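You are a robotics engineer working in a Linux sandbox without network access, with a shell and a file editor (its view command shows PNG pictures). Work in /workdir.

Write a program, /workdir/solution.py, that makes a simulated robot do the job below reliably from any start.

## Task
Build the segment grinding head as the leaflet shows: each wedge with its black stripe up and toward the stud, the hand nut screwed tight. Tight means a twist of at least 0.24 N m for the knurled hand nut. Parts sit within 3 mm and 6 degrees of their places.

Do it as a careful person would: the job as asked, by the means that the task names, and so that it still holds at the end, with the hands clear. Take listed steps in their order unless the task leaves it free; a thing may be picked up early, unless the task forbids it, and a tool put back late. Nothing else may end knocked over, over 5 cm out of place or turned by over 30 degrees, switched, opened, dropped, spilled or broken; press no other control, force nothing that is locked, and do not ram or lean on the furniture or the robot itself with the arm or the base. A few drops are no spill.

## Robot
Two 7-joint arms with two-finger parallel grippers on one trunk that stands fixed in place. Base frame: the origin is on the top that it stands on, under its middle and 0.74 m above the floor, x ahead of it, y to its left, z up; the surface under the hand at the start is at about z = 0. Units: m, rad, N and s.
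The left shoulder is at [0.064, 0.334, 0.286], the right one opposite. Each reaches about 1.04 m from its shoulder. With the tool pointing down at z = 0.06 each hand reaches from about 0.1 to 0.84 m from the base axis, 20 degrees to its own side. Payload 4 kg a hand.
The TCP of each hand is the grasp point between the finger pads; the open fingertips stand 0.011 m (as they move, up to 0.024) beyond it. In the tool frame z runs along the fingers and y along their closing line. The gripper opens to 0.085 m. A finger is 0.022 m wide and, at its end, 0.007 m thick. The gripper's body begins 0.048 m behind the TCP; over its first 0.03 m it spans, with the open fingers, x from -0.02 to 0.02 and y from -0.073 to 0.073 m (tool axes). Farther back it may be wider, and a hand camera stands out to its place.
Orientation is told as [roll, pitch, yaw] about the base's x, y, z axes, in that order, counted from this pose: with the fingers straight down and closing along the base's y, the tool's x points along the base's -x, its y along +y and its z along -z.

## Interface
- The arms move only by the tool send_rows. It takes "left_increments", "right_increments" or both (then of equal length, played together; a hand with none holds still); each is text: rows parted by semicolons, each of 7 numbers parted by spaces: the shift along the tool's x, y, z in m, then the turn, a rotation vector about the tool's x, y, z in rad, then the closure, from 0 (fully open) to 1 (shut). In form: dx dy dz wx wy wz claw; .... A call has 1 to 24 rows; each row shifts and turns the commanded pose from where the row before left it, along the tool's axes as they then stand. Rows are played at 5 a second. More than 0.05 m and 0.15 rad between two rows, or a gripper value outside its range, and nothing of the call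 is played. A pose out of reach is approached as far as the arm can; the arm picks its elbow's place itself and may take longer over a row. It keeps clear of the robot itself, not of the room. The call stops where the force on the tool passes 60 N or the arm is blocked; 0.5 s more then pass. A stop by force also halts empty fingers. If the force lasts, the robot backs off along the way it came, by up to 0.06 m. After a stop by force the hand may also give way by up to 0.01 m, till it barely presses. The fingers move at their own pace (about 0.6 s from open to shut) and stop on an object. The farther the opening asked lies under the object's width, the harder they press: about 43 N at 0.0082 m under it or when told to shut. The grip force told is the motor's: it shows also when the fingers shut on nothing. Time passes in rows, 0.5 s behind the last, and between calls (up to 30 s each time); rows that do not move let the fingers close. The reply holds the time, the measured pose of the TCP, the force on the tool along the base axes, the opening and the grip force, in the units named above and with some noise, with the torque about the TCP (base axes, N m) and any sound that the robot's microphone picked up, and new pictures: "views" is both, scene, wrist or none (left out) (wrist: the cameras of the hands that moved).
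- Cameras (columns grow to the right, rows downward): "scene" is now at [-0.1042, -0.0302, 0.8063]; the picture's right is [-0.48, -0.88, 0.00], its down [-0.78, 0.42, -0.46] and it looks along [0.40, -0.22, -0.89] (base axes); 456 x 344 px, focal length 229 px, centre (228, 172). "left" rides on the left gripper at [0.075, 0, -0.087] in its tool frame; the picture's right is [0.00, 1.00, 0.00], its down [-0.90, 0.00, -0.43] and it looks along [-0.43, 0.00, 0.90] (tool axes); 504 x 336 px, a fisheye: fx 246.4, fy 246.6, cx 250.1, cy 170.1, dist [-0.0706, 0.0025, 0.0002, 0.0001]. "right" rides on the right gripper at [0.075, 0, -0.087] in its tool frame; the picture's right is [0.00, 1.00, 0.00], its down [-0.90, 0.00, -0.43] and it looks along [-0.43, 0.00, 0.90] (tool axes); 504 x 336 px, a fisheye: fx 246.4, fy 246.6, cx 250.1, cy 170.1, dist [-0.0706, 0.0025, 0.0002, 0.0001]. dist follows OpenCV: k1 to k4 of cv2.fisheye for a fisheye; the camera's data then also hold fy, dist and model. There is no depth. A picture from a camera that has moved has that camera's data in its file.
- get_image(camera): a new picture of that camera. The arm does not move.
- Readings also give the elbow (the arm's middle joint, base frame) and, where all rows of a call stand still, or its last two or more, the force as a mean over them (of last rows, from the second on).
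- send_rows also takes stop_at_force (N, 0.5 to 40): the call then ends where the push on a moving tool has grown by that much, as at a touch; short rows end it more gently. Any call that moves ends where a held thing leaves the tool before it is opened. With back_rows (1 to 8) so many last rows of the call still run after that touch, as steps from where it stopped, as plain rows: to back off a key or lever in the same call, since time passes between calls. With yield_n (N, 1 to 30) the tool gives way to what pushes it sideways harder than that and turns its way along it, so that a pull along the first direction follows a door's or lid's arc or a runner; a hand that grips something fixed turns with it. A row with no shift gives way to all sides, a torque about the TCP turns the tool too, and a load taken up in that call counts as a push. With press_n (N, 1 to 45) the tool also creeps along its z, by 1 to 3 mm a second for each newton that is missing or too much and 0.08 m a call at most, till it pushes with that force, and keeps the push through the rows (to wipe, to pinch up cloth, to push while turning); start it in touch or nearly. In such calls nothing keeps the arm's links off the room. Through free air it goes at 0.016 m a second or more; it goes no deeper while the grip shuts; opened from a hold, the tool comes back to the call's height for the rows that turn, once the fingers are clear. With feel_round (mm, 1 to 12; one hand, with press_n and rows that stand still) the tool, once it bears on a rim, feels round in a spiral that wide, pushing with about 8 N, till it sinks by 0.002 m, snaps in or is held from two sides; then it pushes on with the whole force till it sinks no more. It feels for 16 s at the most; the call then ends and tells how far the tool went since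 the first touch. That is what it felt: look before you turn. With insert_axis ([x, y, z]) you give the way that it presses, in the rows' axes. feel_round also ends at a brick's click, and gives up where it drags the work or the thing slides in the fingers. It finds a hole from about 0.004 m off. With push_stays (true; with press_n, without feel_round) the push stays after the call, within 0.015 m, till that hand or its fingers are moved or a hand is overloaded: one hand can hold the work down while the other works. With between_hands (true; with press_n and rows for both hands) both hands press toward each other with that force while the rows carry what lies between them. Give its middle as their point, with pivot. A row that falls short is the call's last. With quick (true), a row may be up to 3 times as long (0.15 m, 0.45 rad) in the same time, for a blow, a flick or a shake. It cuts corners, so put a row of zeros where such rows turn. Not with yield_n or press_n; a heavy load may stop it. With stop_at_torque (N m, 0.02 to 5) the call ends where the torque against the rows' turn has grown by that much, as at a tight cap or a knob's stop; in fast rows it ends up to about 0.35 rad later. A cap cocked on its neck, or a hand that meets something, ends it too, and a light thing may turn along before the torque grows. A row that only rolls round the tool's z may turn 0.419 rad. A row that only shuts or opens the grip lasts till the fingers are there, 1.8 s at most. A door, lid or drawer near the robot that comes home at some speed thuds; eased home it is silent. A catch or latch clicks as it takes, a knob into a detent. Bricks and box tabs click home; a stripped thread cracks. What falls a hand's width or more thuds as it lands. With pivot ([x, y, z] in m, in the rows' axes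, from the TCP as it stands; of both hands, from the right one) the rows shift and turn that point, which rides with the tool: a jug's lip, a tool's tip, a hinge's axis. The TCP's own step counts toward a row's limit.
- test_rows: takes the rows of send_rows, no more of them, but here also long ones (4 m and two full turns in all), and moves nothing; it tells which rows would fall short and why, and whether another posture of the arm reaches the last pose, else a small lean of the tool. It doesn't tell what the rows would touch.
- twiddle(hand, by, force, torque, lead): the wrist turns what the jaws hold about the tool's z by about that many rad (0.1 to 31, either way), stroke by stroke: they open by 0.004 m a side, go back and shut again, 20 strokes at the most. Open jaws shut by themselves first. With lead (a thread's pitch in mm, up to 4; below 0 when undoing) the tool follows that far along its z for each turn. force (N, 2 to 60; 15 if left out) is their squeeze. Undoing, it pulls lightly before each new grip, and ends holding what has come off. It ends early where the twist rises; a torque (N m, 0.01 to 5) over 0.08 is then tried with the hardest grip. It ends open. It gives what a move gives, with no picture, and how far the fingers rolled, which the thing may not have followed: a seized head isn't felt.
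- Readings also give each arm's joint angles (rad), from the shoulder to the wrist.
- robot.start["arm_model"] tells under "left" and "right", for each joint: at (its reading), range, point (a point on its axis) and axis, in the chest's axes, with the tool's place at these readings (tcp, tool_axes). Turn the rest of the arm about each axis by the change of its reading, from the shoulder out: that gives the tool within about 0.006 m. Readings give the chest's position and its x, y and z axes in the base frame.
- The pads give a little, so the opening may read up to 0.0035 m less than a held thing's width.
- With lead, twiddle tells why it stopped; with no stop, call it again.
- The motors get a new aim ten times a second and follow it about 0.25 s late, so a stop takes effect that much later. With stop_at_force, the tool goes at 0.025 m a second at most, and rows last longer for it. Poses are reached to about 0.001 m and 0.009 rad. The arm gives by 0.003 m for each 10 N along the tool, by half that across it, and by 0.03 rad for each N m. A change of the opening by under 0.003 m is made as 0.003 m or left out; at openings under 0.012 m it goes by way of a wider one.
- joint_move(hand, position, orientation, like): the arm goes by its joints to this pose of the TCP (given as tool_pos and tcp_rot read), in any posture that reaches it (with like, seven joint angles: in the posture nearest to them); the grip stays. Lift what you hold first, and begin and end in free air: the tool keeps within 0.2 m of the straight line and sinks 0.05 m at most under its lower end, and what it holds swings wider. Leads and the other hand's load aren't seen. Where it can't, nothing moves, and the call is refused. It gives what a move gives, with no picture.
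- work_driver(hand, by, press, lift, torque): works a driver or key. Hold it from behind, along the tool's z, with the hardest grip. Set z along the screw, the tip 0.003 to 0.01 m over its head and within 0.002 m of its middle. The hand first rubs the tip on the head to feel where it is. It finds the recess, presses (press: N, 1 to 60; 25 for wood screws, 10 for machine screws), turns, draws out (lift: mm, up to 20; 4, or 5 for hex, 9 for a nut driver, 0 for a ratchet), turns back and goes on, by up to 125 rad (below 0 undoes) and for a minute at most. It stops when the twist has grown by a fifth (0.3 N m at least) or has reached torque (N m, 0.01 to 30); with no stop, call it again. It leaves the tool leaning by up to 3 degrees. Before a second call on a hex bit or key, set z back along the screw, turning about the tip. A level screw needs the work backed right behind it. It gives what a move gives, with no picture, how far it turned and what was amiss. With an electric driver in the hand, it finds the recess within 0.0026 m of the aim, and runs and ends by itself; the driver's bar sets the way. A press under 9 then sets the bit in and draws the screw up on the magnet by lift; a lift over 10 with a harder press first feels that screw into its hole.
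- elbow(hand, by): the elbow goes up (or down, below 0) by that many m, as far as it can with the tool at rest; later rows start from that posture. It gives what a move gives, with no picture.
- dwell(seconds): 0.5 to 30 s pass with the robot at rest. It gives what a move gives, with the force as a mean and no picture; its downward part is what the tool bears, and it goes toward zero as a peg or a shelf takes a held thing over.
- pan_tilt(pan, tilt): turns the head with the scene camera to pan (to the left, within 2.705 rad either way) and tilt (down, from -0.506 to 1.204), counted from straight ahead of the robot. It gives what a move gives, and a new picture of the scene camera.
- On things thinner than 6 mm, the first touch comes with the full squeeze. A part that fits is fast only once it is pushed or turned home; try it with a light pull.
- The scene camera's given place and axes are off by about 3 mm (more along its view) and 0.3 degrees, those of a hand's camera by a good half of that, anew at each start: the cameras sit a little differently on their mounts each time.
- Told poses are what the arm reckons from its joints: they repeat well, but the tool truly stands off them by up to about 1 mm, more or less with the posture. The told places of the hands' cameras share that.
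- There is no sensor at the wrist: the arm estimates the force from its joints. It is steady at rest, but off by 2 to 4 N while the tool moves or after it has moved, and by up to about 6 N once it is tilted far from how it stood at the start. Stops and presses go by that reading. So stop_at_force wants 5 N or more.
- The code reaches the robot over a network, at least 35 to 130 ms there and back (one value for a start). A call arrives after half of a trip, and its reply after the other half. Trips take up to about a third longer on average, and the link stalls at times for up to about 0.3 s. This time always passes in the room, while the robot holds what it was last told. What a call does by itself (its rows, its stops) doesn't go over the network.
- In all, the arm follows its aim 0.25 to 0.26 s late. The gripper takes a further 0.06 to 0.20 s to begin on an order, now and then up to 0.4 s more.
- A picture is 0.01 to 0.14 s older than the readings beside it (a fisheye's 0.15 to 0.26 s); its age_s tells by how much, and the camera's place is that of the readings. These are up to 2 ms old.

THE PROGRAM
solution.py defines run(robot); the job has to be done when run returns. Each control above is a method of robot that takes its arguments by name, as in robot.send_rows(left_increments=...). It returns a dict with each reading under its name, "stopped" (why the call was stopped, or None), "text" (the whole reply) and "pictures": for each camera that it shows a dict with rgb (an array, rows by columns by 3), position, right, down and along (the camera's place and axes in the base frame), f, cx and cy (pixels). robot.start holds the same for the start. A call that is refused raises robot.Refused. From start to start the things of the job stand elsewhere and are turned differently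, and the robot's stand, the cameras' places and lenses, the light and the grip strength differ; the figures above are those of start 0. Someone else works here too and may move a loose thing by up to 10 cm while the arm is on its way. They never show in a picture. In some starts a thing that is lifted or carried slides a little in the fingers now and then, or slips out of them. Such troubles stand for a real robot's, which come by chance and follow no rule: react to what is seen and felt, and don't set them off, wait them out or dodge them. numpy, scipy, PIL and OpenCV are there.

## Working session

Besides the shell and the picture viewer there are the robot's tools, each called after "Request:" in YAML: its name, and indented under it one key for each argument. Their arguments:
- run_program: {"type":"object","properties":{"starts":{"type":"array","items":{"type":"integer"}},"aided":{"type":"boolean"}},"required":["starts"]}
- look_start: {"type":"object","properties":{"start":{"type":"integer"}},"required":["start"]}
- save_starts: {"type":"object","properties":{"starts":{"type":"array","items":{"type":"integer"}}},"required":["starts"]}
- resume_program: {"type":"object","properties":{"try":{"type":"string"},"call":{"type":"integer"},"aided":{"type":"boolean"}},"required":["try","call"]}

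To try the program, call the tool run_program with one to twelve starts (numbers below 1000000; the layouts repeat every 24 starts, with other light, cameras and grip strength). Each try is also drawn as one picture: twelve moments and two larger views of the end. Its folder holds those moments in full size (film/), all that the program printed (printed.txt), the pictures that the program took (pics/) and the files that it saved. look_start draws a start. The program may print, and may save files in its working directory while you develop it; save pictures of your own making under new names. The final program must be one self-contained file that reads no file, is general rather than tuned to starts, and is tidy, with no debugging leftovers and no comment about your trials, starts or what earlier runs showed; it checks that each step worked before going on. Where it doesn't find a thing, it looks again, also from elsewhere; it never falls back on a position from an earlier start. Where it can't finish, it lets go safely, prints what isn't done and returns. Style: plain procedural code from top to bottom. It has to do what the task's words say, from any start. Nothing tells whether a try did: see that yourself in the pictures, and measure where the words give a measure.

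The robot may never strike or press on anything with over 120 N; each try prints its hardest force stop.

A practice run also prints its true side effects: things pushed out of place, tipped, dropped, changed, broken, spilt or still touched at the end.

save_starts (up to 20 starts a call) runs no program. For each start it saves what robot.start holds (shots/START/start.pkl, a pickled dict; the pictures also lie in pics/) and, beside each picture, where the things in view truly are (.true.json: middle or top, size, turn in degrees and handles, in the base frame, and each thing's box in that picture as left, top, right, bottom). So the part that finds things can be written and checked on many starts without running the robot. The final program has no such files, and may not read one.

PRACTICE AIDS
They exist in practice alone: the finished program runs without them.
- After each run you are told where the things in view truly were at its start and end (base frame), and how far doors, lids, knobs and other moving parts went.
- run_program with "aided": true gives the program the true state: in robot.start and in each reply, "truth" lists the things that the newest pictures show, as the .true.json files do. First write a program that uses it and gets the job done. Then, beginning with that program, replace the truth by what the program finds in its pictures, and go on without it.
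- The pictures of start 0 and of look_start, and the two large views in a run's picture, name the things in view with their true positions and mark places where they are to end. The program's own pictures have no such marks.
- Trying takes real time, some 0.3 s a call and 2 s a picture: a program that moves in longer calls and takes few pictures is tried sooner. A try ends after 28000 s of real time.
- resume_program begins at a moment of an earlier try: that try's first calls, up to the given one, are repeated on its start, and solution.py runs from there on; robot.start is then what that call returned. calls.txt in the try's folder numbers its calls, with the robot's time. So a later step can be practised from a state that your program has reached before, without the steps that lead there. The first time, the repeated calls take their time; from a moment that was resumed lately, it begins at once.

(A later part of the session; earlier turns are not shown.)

Request:
run_program:
  starts: [171,172,173,174,175,176,177,178,179,180,181,182]
  aided: false

```text
start 171: the program ran to its end; ended at 886 s after 551 calls; force stops 0; side effects: none; picture: runs/035_start171/film.png
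truly, at the start (base frame, m): grinding segment middle [0.238, -0.328, 0.043], turned -47.0 degrees; brass wedge middle [0.473, -0.756, 0.02], turned 63.0 degrees; grinding segment middle [0.296, -0.225, 0.049], turned 0.0 degrees; brass wedge middle [0.477, -0.473, 0.02], turned -83.0 degrees; grinding segment middle [0.458, -0.154, 0.043], turned 83.0 degrees; brass wedge middle [0.135, -0.413, 0.02], turned 94.0 degrees; grinding segment middle [0.458, -0.306, 0.043], turned -122.0 degrees; brass wedge middle [0.306, -0.713, 0.02], turned -81.0 degrees; grinding segment middle [0.156, -0.204, 0.043], turned -145.0 degrees; brass wedge middle [0.122, -0.665, 0.02], turned 146.0 degrees; grinding segment middle [0.334, -0.293, 0.043], turned 61.0 degrees; brass wedge middle [0.268, -0.802, 0.02], turned -29.0 degrees; drive pin middle [0.253, -0.626, 0.029], turned 177.0 degrees; drive pin middle [0.313, -0.629, 0.029], turned 177.0 degrees; nylon sleeve middle [0.485, -0.393, 0.007], turned -4.0 degrees; clamp disc middle [0.426, -0.037, 0.013], turned -101.0 degrees
truly, at the end (base frame, m): grinding segment middle [0.282, -0.461, 0.078], turned 30.0 degrees; brass wedge middle [0.392, -0.398, 0.05], turned 30.0 degrees; grinding segment middle [0.344, -0.497, 0.078], turned -90.0 degrees; brass wedge middle [0.298, -0.453, 0.05], turned -150.0 degrees; grinding segment middle [0.408, -0.389, 0.078], turned 30.0 degrees; brass wedge middle [0.345, -0.479, 0.05], turned -90.0 degrees; grinding segment middle [0.345, -0.353, 0.078], turned -90.0 degrees; brass wedge middle [0.298, -0.398, 0.05], turned 150.0 degrees; grinding segment middle [0.407, -0.461, 0.078], turned 149.0 degrees; brass wedge middle [0.345, -0.371, 0.05], turned 90.0 degrees; grinding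 segment middle [0.282, -0.39, 0.078], turned -30.0 degrees; brass wedge middle [0.391, -0.453, 0.05], turned -30.0 degrees; drive pin middle [0.344, -0.457, 0.063], turned -152.0 degrees; drive pin middle [0.345, -0.393, 0.063], turned 178.0 degrees; nylon sleeve middle [0.345, -0.426, 0.063], turned 11.0 degrees; clamp disc middle [0.345, -0.426, 0.083], turned -90.0 degrees
The grinding head is built and the nut is tight.

start 172: the program ran to its end; ended at 845 s after 523 calls; force stops 0; side effects: none; picture: runs/035_start172/film.png
truly, at the start (base frame, m): grinding segment middle [0.163, -0.354, 0.043], turned -121.0 degrees; brass wedge middle [0.178, -0.48, 0.02], turned -144.0 degrees; grinding segment middle [0.19, -0.415, 0.043], turned -87.0 degrees; brass wedge middle [0.461, -0.632, 0.02], turned 5.0 degrees; grinding segment middle [0.154, -0.187, 0.043], turned 150.0 degrees; brass wedge middle [0.102, -0.602, 0.02], turned 112.0 degrees; grinding segment middle [0.232, -0.124, 0.043], turned -178.0 degrees; brass wedge middle [0.436, -0.714, 0.02], turned 4.0 degrees; grinding segment middle [0.375, -0.298, 0.043], turned 143.0 degrees; brass wedge middle [0.495, -0.537, 0.02], turned -107.0 degrees; grinding segment middle [0.262, -0.311, 0.043], turned 138.0 degrees; brass wedge middle [0.47, -0.364, 0.02], turned 143.0 degrees; drive pin middle [0.251, -0.618, 0.029], turned 176.0 degrees; drive pin middle [0.311, -0.623, 0.029], turned 176.0 degrees; nylon sleeve middle [0.377, -0.774, 0.007], turned -42.0 degrees; clamp disc middle [0.459, -0.079, 0.013], turned -178.0 degrees
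truly, at the end (base frame, m): grinding segment middle [0.407, -0.389, 0.078], turned -150.0 degrees; brass wedge middle [0.344, -0.479, 0.05], turned -90.0 degrees; grinding segment middle [0.345, -0.353, 0.078], turned -91.0 degrees; brass wedge middle [0.344, -0.371, 0.05], turned 90.0 degrees; grinding segment middle [0.345, -0.498, 0.078], turned 90.0 degrees; grinding segment middle [0.407, -0.462, 0.078], turned 150.0 degrees; brass wedge middle [0.391, -0.453, 0.05], turned -30.0 degrees; grinding segment middle [0.282, -0.39, 0.078], turned 149.0 degrees; brass wedge middle [0.298, -0.399, 0.05], turned 150.0 degrees; grinding segment middle [0.282, -0.462, 0.078], turned -150.0 degrees; brass wedge middle [0.298, -0.452, 0.05], turned -150.0 degrees; drive pin middle [0.344, -0.457, 0.063], turned -154.0 degrees; drive pin middle [0.344, -0.394, 0.063], turned -170.0 degrees; clamp disc middle [0.345, -0.425, 0.083], turned 90.0 degrees; knurled hand nut middle [0.345, -0.425, 0.106], turned -152.0 degrees
The grinding head is built and the nut is tight.

start 173: the program ran to its end; ended at 992 s after 615 calls; force stops 0; side effects: none; picture: runs/035_start173/film.png
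truly, at the start (base frame, m): grinding segment middle [0.516, 0.277, 0.043], turned 40.0 degrees; brass wedge middle [0.237, 0.306, 0.02], turned -49.0 degrees; grinding segment middle [0.586, 0.366, 0.043], turned 148.0 degrees; brass wedge middle [0.124, 0.255, 0.02], turned 164.0 degrees; grinding segment middle [0.292, 0.395, 0.043], turned -97.0 degrees; brass wedge middle [0.461, 0.076, 0.02], turned 70.0 degrees; grinding segment middle [0.161, 0.349, 0.043], turned -122.0 degrees; brass wedge middle [0.063, -0.083, 0.02], turned -37.0 degrees; grinding segment middle [0.487, 0.185, 0.049], turned -45.0 degrees; brass wedge middle [0.279, -0.036, 0.02], turned 80.0 degrees; grinding segment middle [0.408, 0.008, 0.043], turned -31.0 degrees; brass wedge middle [0.009, -0.202, 0.02], turned 104.0 degrees; drive pin middle [0.106, -0.044, 0.029], turned 135.0 degrees; drive pin middle [0.148, -0.086, 0.029], turned 135.0 degrees; nylon sleeve middle [0.295, -0.112, 0.025], turned -107.0 degrees; clamp disc middle [0.637, 0.241, 0.013], turned -122.0 degrees
truly, at the end (base frame, m): grinding segment middle [0.366, 0.073, 0.078], turned -15.0 degrees; grinding segment middle [0.316, 0.022, 0.078], turned 105.0 degrees; grinding segment middle [0.246, 0.041, 0.078], turned -135.0 degrees; brass wedge middle [0.245, 0.106, 0.05], turned 165.0 degrees; grinding segment middle [0.348, 0.143, 0.078], turned -134.0 degrees; brass wedge middle [0.349, 0.078, 0.05], turned -15.0 degrees; grinding segment middle [0.278, 0.161, 0.078], turned -74.0 degrees; brass wedge middle [0.283, 0.145, 0.05], turned 105.0 degrees; grinding segment middle [0.227, 0.11, 0.078], turned -15.0 degrees; drive pin middle [0.32, 0.114, 0.063], turned -180.0 degrees; drive pin middle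 [0.274, 0.069, 0.063], turned 165.0 degrees; clamp disc middle [0.297, 0.091, 0.083], turned -135.0 degrees; knurled hand nut middle [0.297, 0.092, 0.106], turned -104.0 degrees
The grinding head is built and the nut is tight.

start 174: the program ran to its end; ended at 894 s after 567 calls; force stops 0; side effects: none; picture: runs/035_start174/film.png
truly, at the start (base frame, m): grinding segment middle [0.334, 0.188, 0.043], turned 37.0 degrees; brass wedge middle [0.113, -0.216, 0.02], turned -112.0 degrees; grinding segment middle [0.262, 0.194, 0.043], turned 49.0 degrees; brass wedge middle [0.357, -0.231, 0.02], turned 3.0 degrees; grinding segment middle [0.284, 0.375, 0.043], turned 108.0 degrees; brass wedge middle [0.114, 0.026, 0.02], turned 37.0 degrees; grinding segment middle [0.009, 0.217, 0.043], turned -143.0 degrees; brass wedge middle [0.137, -0.31, 0.02], turned -64.0 degrees; grinding segment middle [0.383, 0.402, 0.043], turned 93.0 degrees; brass wedge middle [0.374, 0.106, 0.02], turned -53.0 degrees; grinding segment middle [0.083, 0.11, 0.043], turned -97.0 degrees; brass wedge middle [0.394, 0.177, 0.02], turned 29.0 degrees; drive pin middle [0.204, -0.162, 0.029], turned -175.0 degrees; drive pin middle [0.263, -0.157, 0.029], turned -175.0 degrees; nylon sleeve middle [0.081, -0.117, 0.007], turned -113.0 degrees; clamp disc middle [0.164, 0.455, 0.013], turned -160.0 degrees
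truly, at the end (base frame, m): grinding segment middle [0.246, 0.147, 0.078], turned 90.0 degrees; grinding segment middle [0.183, 0.111, 0.078], turned -30.0 degrees; brass wedge middle [0.292, 0.048, 0.05], turned -30.0 degrees; grinding segment middle [0.308, 0.111, 0.078], turned 30.0 degrees; grinding segment middle [0.183, 0.039, 0.078], turned -150.0 degrees; grinding segment middle [0.308, 0.039, 0.078], turned -30.0 degrees; grinding segment middle [0.245, 0.003, 0.078], turned -90.0 degrees; drive pin middle [0.245, 0.042, 0.063], turned -161.0 degrees; drive pin middle [0.245, 0.106, 0.063], turned -161.0 degrees; clamp disc middle [0.245, 0.075, 0.083], turned 90.0 degrees; knurled hand nut middle [0.245, 0.075, 0.106], turned -101.0 degrees; knurled arbor nut middle [0.165, 0.58, 0.022], turned 180.0 degrees
The grinding head is built and the nut is tight.

start 175: the program ran to its end; ended at 1042 s after 692 calls; force stops 0; side effects: none; picture: runs/035_start175/film.png
truly, at the start (base frame, m): grinding segment middle [0.332, -0.362, 0.043], turned 25.0 degrees; brass wedge middle [0.089, -0.512, 0.02], turned 173.0 degrees; grinding segment middle [0.435, -0.459, 0.043], turned -102.0 degrees; brass wedge middle [0.107, -0.811, 0.02], turned -60.0 degrees; grinding segment middle [0.171, -0.41, 0.043], turned -35.0 degrees; brass wedge middle [0.383, -0.792, 0.02], turned 89.0 degrees; grinding segment middle [0.139, -0.311, 0.043], turned -148.0 degrees; brass wedge middle [0.294, -0.818, 0.02], turned -155.0 degrees; grinding segment middle [0.276, -0.343, 0.043], turned -38.0 degrees; brass wedge middle [0.136, -0.611, 0.02], turned 62.0 degrees; grinding segment middle [0.487, -0.209, 0.043], turned 16.0 degrees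; brass wedge middle [0.228, -0.571, 0.02], turned -67.0 degrees; drive pin middle [0.244, -0.697, 0.029], turned 178.0 degrees; drive pin middle [0.304, -0.699, 0.029], turned 178.0 degrees; nylon sleeve middle [0.133, -0.728, 0.007], turned -131.0 degrees; clamp disc middle [0.214, -0.109, 0.013], turned -173.0 degrees
truly, at the end (base frame, m): grinding segment middle [0.295, -0.403, 0.078], turned 90.0 degrees; brass wedge middle [0.248, -0.502, 0.05], turned -150.0 degrees; grinding segment middle [0.357, -0.439, 0.078], turned -150.0 degrees; brass wedge middle [0.342, -0.502, 0.05], turned -30.0 degrees; grinding segment middle [0.233, -0.512, 0.078], turned 30.0 degrees; brass wedge middle [0.295, -0.421, 0.05], turned 90.0 degrees; grinding segment middle [0.295, -0.547, 0.078], turned 91.0 degrees; brass wedge middle [0.296, -0.529, 0.05], turned -90.0 degrees; grinding segment middle [0.233, -0.439, 0.078], turned 150.0 degrees; brass wedge middle [0.248, -0.448, 0.05], turned 150.0 degrees; grinding segment middle [0.357, -0.511, 0.078], turned 150.0 degrees; brass wedge middle [0.341, -0.448, 0.05], turned 30.0 degrees; drive pin middle [0.295, -0.507, 0.063], turned -152.0 degrees; drive pin middle [0.296, -0.443, 0.063], turned -152.0 degrees; nylon sleeve middle [0.296, -0.475, 0.063], turned -58.0 degrees; clamp disc middle [0.295, -0.474, 0.083], turned 90.0 degrees
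The grinding head is built and the nut is tight.

start 176: the program ran to its end; ended at 925 s after 570 calls; force stops 0; side effects: none; picture: runs/035_start176/film.png
truly, at the start (base frame, m): grinding segment middle [0.214, -0.484, 0.043], turned -162.0 degrees; brass wedge middle [0.112, -0.719, 0.02], turned 76.0 degrees; grinding segment middle [0.321, -0.298, 0.009], turned -32.0 degrees; brass wedge middle [0.464, -0.766, 0.02], turned -34.0 degrees; grinding segment middle [0.195, -0.281, 0.043], turned -152.0 degrees; brass wedge middle [0.125, -0.629, 0.02], turned 27.0 degrees; grinding segment middle [0.418, -0.026, 0.043], turned -153.0 degrees; brass wedge middle [0.293, -0.76, 0.02], turned -174.0 degrees; grinding segment middle [0.205, -0.396, 0.043], turned 155.0 degrees; brass wedge middle [0.205, -0.573, 0.02], turned -145.0 degrees; grinding segment middle [0.473, -0.304, 0.043], turned 61.0 degrees; brass wedge middle [0.488, -0.516, 0.02], turned 29.0 degrees; drive pin middle [0.309, -0.672, 0.029], turned -179.0 degrees; drive pin middle [0.369, -0.671, 0.029], turned -179.0 degrees; nylon sleeve middle [0.493, -0.453, 0.007], turned -17.0 degrees; clamp disc middle [0.245, -0.083, 0.013], turned -5.0 degrees
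truly, at the end (base frame, m): grinding segment middle [0.345, -0.353, 0.078], turned -90.0 degrees; brass wedge middle [0.392, -0.399, 0.05], turned 30.0 degrees; grinding segment middle [0.282, -0.389, 0.078], turned -30.0 degrees; brass wedge middle [0.391, -0.453, 0.05], turned -30.0 degrees; grinding segment middle [0.407, -0.461, 0.078], turned 150.0 degrees; brass wedge middle [0.344, -0.371, 0.05], turned 89.0 degrees; grinding segment middle [0.344, -0.497, 0.078], turned 90.0 degrees; brass wedge middle [0.344, -0.479, 0.05], turned -90.0 degrees; grinding segment middle [0.283, -0.462, 0.078], turned -150.0 degrees; brass wedge middle [0.298, -0.452, 0.05], turned -150.0 degrees; grinding segment middle [0.408, -0.389, 0.078], turned 30.0 degrees; brass wedge middle [0.298, -0.398, 0.05], turned 150.0 degrees; drive pin middle [0.345, -0.458, 0.063], turned -148.0 degrees; drive pin middle [0.345, -0.394, 0.063], turned -179.0 degrees; nylon sleeve middle [0.345, -0.425, 0.063], turned -4.0 degrees; clamp disc middle [0.345, -0.425, 0.083], turned -90.0 degrees
The grinding head is built and the nut is tight.

start 177: the program ran to its end; ended at 892 s after 561 calls; force stops 0; side effects: none; picture: runs/035_start177/film.png
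truly, at the start (base frame, m): grinding segment middle [0.508, -0.162, 0.043], turned 100.0 degrees; brass wedge middle [0.193, -0.241, 0.02], turned -125.0 degrees; grinding segment middle [0.138, -0.447, 0.009], turned 64.0 degrees; brass wedge middle [0.132, -0.667, 0.02], turned 40.0 degrees; grinding segment middle [0.213, -0.391, 0.009], turned -133.0 degrees; brass wedge middle [0.196, -0.674, 0.02], turned -133.0 degrees; grinding segment middle [0.429, -0.287, 0.043], turned 89.0 degrees; brass wedge middle [0.478, -0.518, 0.02], turned 75.0 degrees; grinding segment middle [0.294, -0.148, 0.043], turned -78.0 degrees; brass wedge middle [0.539, -0.681, 0.02], turned 72.0 degrees; grinding segment middle [0.483, -0.399, 0.043], turned 45.0 degrees; brass wedge middle [0.389, -0.75, 0.02], turned -60.0 degrees; drive pin middle [0.246, -0.648, 0.029], turned -180.0 degrees; drive pin middle [0.306, -0.648, 0.029], turned -180.0 degrees; nylon sleeve middle [0.463, -0.331, 0.007], turned -163.0 degrees; clamp disc middle [0.45, -0.043, 0.013], turned -133.0 degrees
truly, at the end (base frame, m): grinding segment middle [0.407, -0.389, 0.078], turned 30.0 degrees; brass wedge middle [0.298, -0.452, 0.05], turned -149.0 degrees; grinding segment middle [0.345, -0.497, 0.078], turned -90.0 degrees; brass wedge middle [0.392, -0.399, 0.05], turned 30.0 degrees; grinding segment middle [0.408, -0.461, 0.078], turned -30.0 degrees; brass wedge middle [0.345, -0.479, 0.05], turned -90.0 degrees; grinding segment middle [0.282, -0.389, 0.078], turned 150.0 degrees; brass wedge middle [0.298, -0.398, 0.05], turned 150.0 degrees; grinding segment middle [0.346, -0.353, 0.078], turned -90.0 degrees; brass wedge middle [0.345, -0.371, 0.05], turned 90.0 degrees; grinding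 segment middle [0.283, -0.461, 0.078], turned 29.0 degrees; brass wedge middle [0.391, -0.452, 0.05], turned -30.0 degrees; drive pin middle [0.345, -0.457, 0.063], turned -150.0 degrees; drive pin middle [0.345, -0.393, 0.063], turned -135.0 degrees; nylon sleeve middle [0.345, -0.425, 0.063], turned 171.0 degrees; clamp disc middle [0.345, -0.426, 0.083], turned 91.0 degrees
The grinding head is built and the nut is tight.

start 178: the program ran to its end; ended at 820 s after 503 calls; force stops 0; side effects: none; picture: runs/035_start178/film.png
truly, at the start (base frame, m): grinding segment middle [0.348, -0.196, 0.043], turned -87.0 degrees; brass wedge middle [0.313, -0.773, 0.02], turned 85.0 degrees; grinding segment middle [0.056, -0.452, 0.043], turned -85.0 degrees; brass wedge middle [0.041, -0.584, 0.02], turned -173.0 degrees; grinding segment middle [0.32, -0.152, 0.043], turned -97.0 degrees; brass wedge middle [0.077, -0.642, 0.02], turned -108.0 degrees; grinding segment middle [0.373, -0.455, 0.043], turned -161.0 degrees; brass wedge middle [0.012, -0.813, 0.02], turned 126.0 degrees; grinding segment middle [0.314, -0.361, 0.043], turned 152.0 degrees; brass wedge middle [0.12, -0.548, 0.02], turned -132.0 degrees; grinding segment middle [0.379, -0.565, 0.043], turned -109.0 degrees; brass wedge middle [0.144, -0.746, 0.02], turned 95.0 degrees; drive pin middle [0.172, -0.693, 0.029], turned 179.0 degrees; drive pin middle [0.232, -0.694, 0.029], turned 179.0 degrees; nylon sleeve middle [0.254, -0.782, 0.007], turned 12.0 degrees; clamp disc middle [0.194, -0.115, 0.013], turned -22.0 degrees
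truly, at the end (base frame, m): grinding segment middle [0.245, -0.547, 0.078], turned -91.0 degrees; brass wedge middle [0.292, -0.502, 0.05], turned -30.0 degrees; grinding segment middle [0.245, -0.403, 0.078], turned -91.0 degrees; brass wedge middle [0.198, -0.448, 0.05], turned 150.0 degrees; grinding segment middle [0.307, -0.511, 0.078], turned -31.0 degrees; grinding segment middle [0.182, -0.439, 0.078], turned 151.0 degrees; grinding segment middle [0.183, -0.511, 0.078], turned 30.0 degrees; brass wedge middle [0.292, -0.448, 0.05], turned 31.0 degrees; grinding segment middle [0.307, -0.438, 0.078], turned -150.0 degrees; drive pin middle [0.245, -0.443, 0.063], turned -136.0 degrees; drive pin middle [0.246, -0.507, 0.063], turned -151.0 degrees; nylon sleeve middle [0.246, -0.475, 0.063], turned 61.0 degrees; clamp disc middle [0.244, -0.475, 0.083], turned -90.0 degrees; knurled hand nut middle [0.245, -0.475, 0.106], turned 23.0 degrees
The grinding head is built and the nut is tight.

start 179: the program ran to its end; ended at 878 s after 547 calls; force stops 0; side effects: none; picture: runs/035_start179/film.png
truly, at the start (base frame, m): grinding segment middle [0.178, -0.096, 0.043], turned 36.0 degrees; brass wedge middle [0.475, -0.463, 0.02], turned -142.0 degrees; grinding segment middle [0.465, -0.258, 0.043], turned 79.0 degrees; brass wedge middle [0.207, -0.359, 0.02], turned -76.0 degrees; grinding segment middle [0.483, -0.392, 0.043], turned -37.0 degrees; brass wedge middle [0.383, -0.724, 0.02], turned 35.0 degrees; grinding segment middle [0.162, -0.22, 0.043], turned 6.0 degrees; brass wedge middle [0.37, -0.665, 0.02], turned -48.0 degrees; grinding segment middle [0.232, -0.306, 0.043], turned -151.0 degrees;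 brass wedge middle [0.44, -0.699, 0.02], turned 180.0 degrees; grinding segment middle [0.569, -0.113, 0.043], turned 42.0 degrees; brass wedge middle [0.3, -0.67, 0.02], turned 99.0 degrees; drive pin middle [0.275, -0.602, 0.029], turned 180.0 degrees; drive pin middle [0.335, -0.602, 0.029], turned 180.0 degrees; nylon sleeve middle [0.456, -0.329, 0.007], turned -175.0 degrees; clamp disc middle [0.422, 0.01, 0.013], turned -133.0 degrees
truly, at the end (base frame, m): grinding segment middle [0.345, -0.447, 0.078], turned -90.0 degrees; brass wedge middle [0.298, -0.403, 0.05], turned -150.0 degrees; grinding segment middle [0.345, -0.303, 0.078], turned 90.0 degrees; brass wedge middle [0.391, -0.403, 0.05], turned -30.0 degrees; grinding segment middle [0.282, -0.412, 0.078], turned 30.0 degrees; grinding segment middle [0.408, -0.411, 0.078], turned -30.0 degrees; brass wedge middle [0.344, -0.321, 0.05], turned 90.0 degrees; grinding segment middle [0.283, -0.339, 0.078], turned 149.0 degrees; brass wedge middle [0.345, -0.429, 0.05], turned -90.0 degrees; grinding segment middle [0.407, -0.34, 0.078], turned 29.0 degrees; brass wedge middle [0.298, -0.349, 0.05], turned 150.0 degrees; drive pin middle [0.345, -0.408, 0.063], turned -134.0 degrees; drive pin middle [0.345, -0.343, 0.063], turned -150.0 degrees; nylon sleeve middle [0.345, -0.376, 0.063], turned 177.0 degrees; clamp disc middle [0.345, -0.375, 0.083], turned 90.0 degrees; knurled hand nut middle [0.345, -0.375, 0.106], turned 60.0 degrees
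The grinding head is built and the nut is tight.

start 180: the program ran to its end; ended at 877 s after 582 calls; force stops 0; side effects: none; picture: runs/035_start180/film.png
truly, at the start (base frame, m): grinding segment middle [0.155, -0.199, 0.043], turned -118.0 degrees; brass wedge middle [0.167, -0.446, 0.02], turned -167.0 degrees; grinding segment middle [0.194, -0.344, 0.043], turned -79.0 degrees; brass wedge middle [0.167, -0.689, 0.02], turned -163.0 degrees; grinding segment middle [0.408, -0.117, 0.043], turned 13.0 degrees; brass wedge middle [0.281, -0.541, 0.023], turned -159.0 degrees; grinding segment middle [0.171, -0.283, 0.043], turned -160.0 degrees; brass wedge middle [0.363, -0.716, 0.02], turned -5.0 degrees; grinding segment middle [0.467, -0.319, 0.043], turned -42.0 degrees; brass wedge middle [0.219, -0.498, 0.02], turned -148.0 degrees; grinding segment middle [0.365, -0.3, 0.043], turned -29.0 degrees; brass wedge middle [0.127, -0.53, 0.02], turned -26.0 degrees; drive pin middle [0.285, -0.653, 0.029], turned -179.0 degrees; drive pin middle [0.345, -0.653, 0.029], turned -179.0 degrees; nylon sleeve middle [0.486, -0.692, 0.007], turned 134.0 degrees; clamp disc middle [0.218, -0.082, 0.013], turned -81.0 degrees
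truly, at the end (base frame, m): grinding segment middle [0.407, -0.39, 0.078], turned -150.0 degrees; brass wedge middle [0.298, -0.452, 0.05], turned -150.0 degrees; grinding segment middle [0.345, -0.353, 0.078], turned -90.0 degrees; grinding segment middle [0.345, -0.497, 0.078], turned -90.0 degrees; brass wedge middle [0.391, -0.452, 0.05], turned -30.0 degrees; grinding segment middle [0.407, -0.461, 0.078], turned 150.0 degrees; grinding segment middle [0.283, -0.461, 0.078], turned -150.0 degrees; brass wedge middle [0.298, -0.399, 0.05], turned 150.0 degrees; grinding segment middle [0.282, -0.389, 0.078], turned -30.0 degrees; drive pin middle [0.345, -0.458, 0.063], turned -150.0 degrees; drive pin middle [0.345, -0.394, 0.063], turned -179.0 degrees; nylon sleeve middle [0.344, -0.425, 0.063], turned 161.0 degrees; clamp disc middle [0.345, -0.426, 0.083], turned -88.0 degrees; knurled hand nut middle [0.345, -0.425, 0.106], turned -155.0 degrees
A wedge slipped out of the fingers and has to be found again.
The grinding head is built and the nut is tight.

start 181: the program ran to its end; ended at 1127 s after 765 calls; force stops 0; side effects: none; picture: runs/035_start181/film.png
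truly, at the start (base frame, m): grinding segment middle [0.514, -0.193, 0.043], turned 32.0 degrees; brass wedge middle [0.345, -0.354, 0.02], turned -158.0 degrees; grinding segment middle [0.122, -0.484, 0.043], turned 39.0 degrees; brass wedge middle [0.448, -0.64, 0.02], turned -158.0 degrees; grinding segment middle [0.179, -0.569, 0.043], turned 89.0 degrees; brass wedge middle [0.179, -0.486, 0.02], turned 143.0 degrees; grinding segment middle [0.189, -0.368, 0.043], turned -48.0 degrees; brass wedge middle [0.114, -0.654, 0.02], turned 72.0 degrees; grinding segment middle [0.267, -0.176, 0.043], turned 109.0 degrees; brass wedge middle [0.269, -0.877, 0.02], turned 172.0 degrees; grinding segment middle [0.429, -0.473, 0.043], turned 169.0 degrees; brass wedge middle [0.372, -0.799, 0.02], turned -159.0 degrees; drive pin middle [0.225, -0.702, 0.029], turned 180.0 degrees; drive pin middle [0.285, -0.702, 0.029], turned 180.0 degrees; nylon sleeve middle [0.237, -0.741, 0.007], turned -126.0 degrees; clamp disc middle [0.09, -0.204, 0.013], turned -94.0 degrees
truly, at the end (base frame, m): grinding segment middle [0.357, -0.511, 0.078], turned -30.0 degrees; brass wedge middle [0.248, -0.448, 0.05], turned 150.0 degrees; grinding segment middle [0.294, -0.547, 0.078], turned 90.0 degrees; brass wedge middle [0.248, -0.502, 0.05], turned -150.0 degrees; grinding segment middle [0.295, -0.403, 0.078], turned 90.0 degrees; brass wedge middle [0.342, -0.448, 0.05], turned 30.0 degrees; grinding segment middle [0.232, -0.439, 0.078], turned -31.0 degrees; grinding segment middle [0.357, -0.439, 0.078], turned 30.0 degrees; grinding segment middle [0.232, -0.51, 0.078], turned -150.0 degrees; brass wedge middle [0.341, -0.502, 0.05], turned -30.0 degrees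; drive pin middle [0.294, -0.508, 0.063], turned -150.0 degrees; drive pin middle [0.295, -0.444, 0.063], turned -134.0 degrees; clamp disc middle [0.295, -0.475, 0.083], turned 90.0 degrees; knurled hand nut middle [0.295, -0.475, 0.106], turned 40.0 degrees
A wedge slipped out of the fingers and has to be found again.
A wedge slipped out of the fingers and has to be found again.
A wedge slipped out of the fingers and has to be found again.
The grinding head is built and the nut is tight.

start 182: the program ran to its end; ended at 880 s after 566 calls; force stops 0; side effects: none; picture: runs/035_start182/film.png
truly, at the start (base frame, m): grinding segment middle [0.139, -0.261, 0.043], turned -130.0 degrees; brass wedge middle [0.131, -0.523, 0.02], turned 162.0 degrees; grinding segment middle [0.183, -0.398, 0.043], turned -49.0 degrees; brass wedge middle [0.403, -0.591, 0.005], turned 65.0 degrees; grinding segment middle [0.116, -0.418, 0.043], turned 87.0 degrees; brass wedge middle [0.205, -0.51, 0.02], turned 3.0 degrees; grinding segment middle [0.221, -0.456, 0.043], turned -94.0 degrees; brass wedge middle [0.259, -0.824, 0.02], turned -56.0 degrees; grinding segment middle [0.478, -0.404, 0.043], turned -29.0 degrees; grinding segment middle [0.325, -0.35, 0.043], turned -51.0 degrees; brass wedge middle [0.484, -0.491, 0.02], turned -62.0 degrees; drive pin middle [0.295, -0.707, 0.029], turned 171.0 degrees; drive pin middle [0.354, -0.716, 0.029], turned 171.0 degrees; nylon sleeve middle [0.235, -0.724, 0.007], turned -179.0 degrees; clamp disc middle [0.438, -0.089, 0.013], turned 153.0 degrees; knurled hand nut middle [0.19, -0.845, 0.01], turned 31.0 degrees
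truly, at the end (base frame, m): grinding segment middle [0.408, -0.439, 0.078], turned -150.0 degrees; grinding segment middle [0.407, -0.511, 0.078], turned -30.0 degrees; brass wedge middle [0.392, -0.448, 0.05], turned 30.0 degrees; grinding segment middle [0.345, -0.547, 0.078], turned 90.0 degrees; grinding segment middle [0.283, -0.439, 0.078], turned -30.0 degrees; grinding segment middle [0.344, -0.403, 0.078], turned -90.0 degrees; grinding segment middle [0.283, -0.51, 0.078], turned -151.0 degrees; brass wedge middle [0.344, -0.529, 0.05], turned -90.0 degrees; drive pin middle [0.346, -0.507, 0.063], turned -174.0 degrees; drive pin middle [0.345, -0.444, 0.063], turned -159.0 degrees; clamp disc middle [0.345, -0.475, 0.083], turned 89.0 degrees; knurled hand nut middle [0.345, -0.475, 0.106], turned 40.0 degrees
The grinding head is built and the nut is tight.
```

```bash
cd /workdir && python verify.py 035 && cmp main.py solution.py && cmp solution.py runs/035_start182/solution.py && echo same
```

```text
same
```

View /workdir/view/a.png

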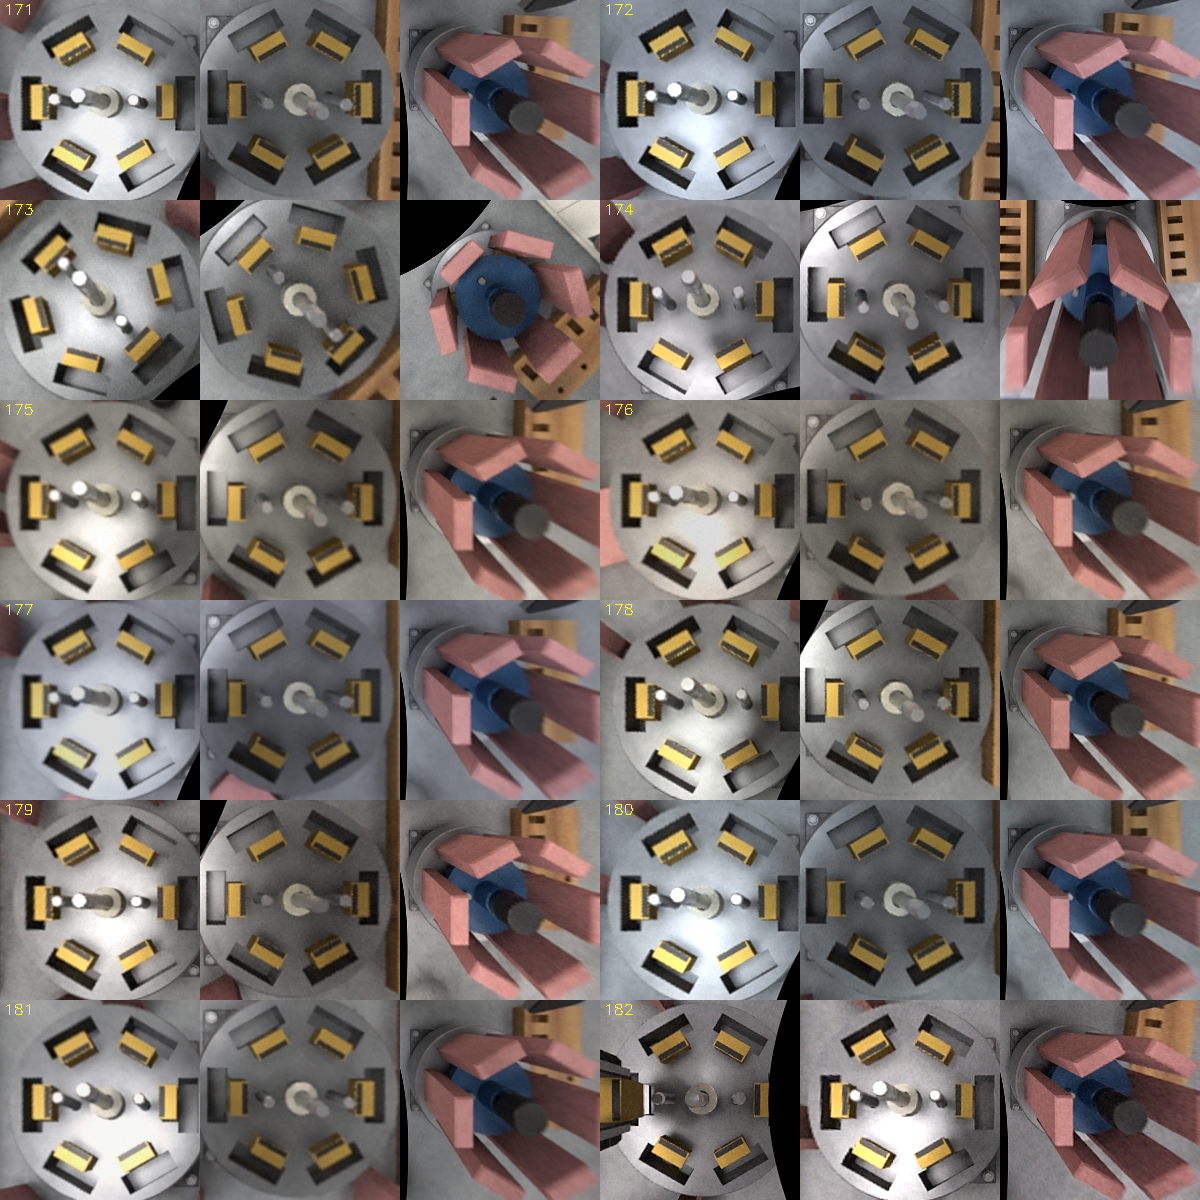

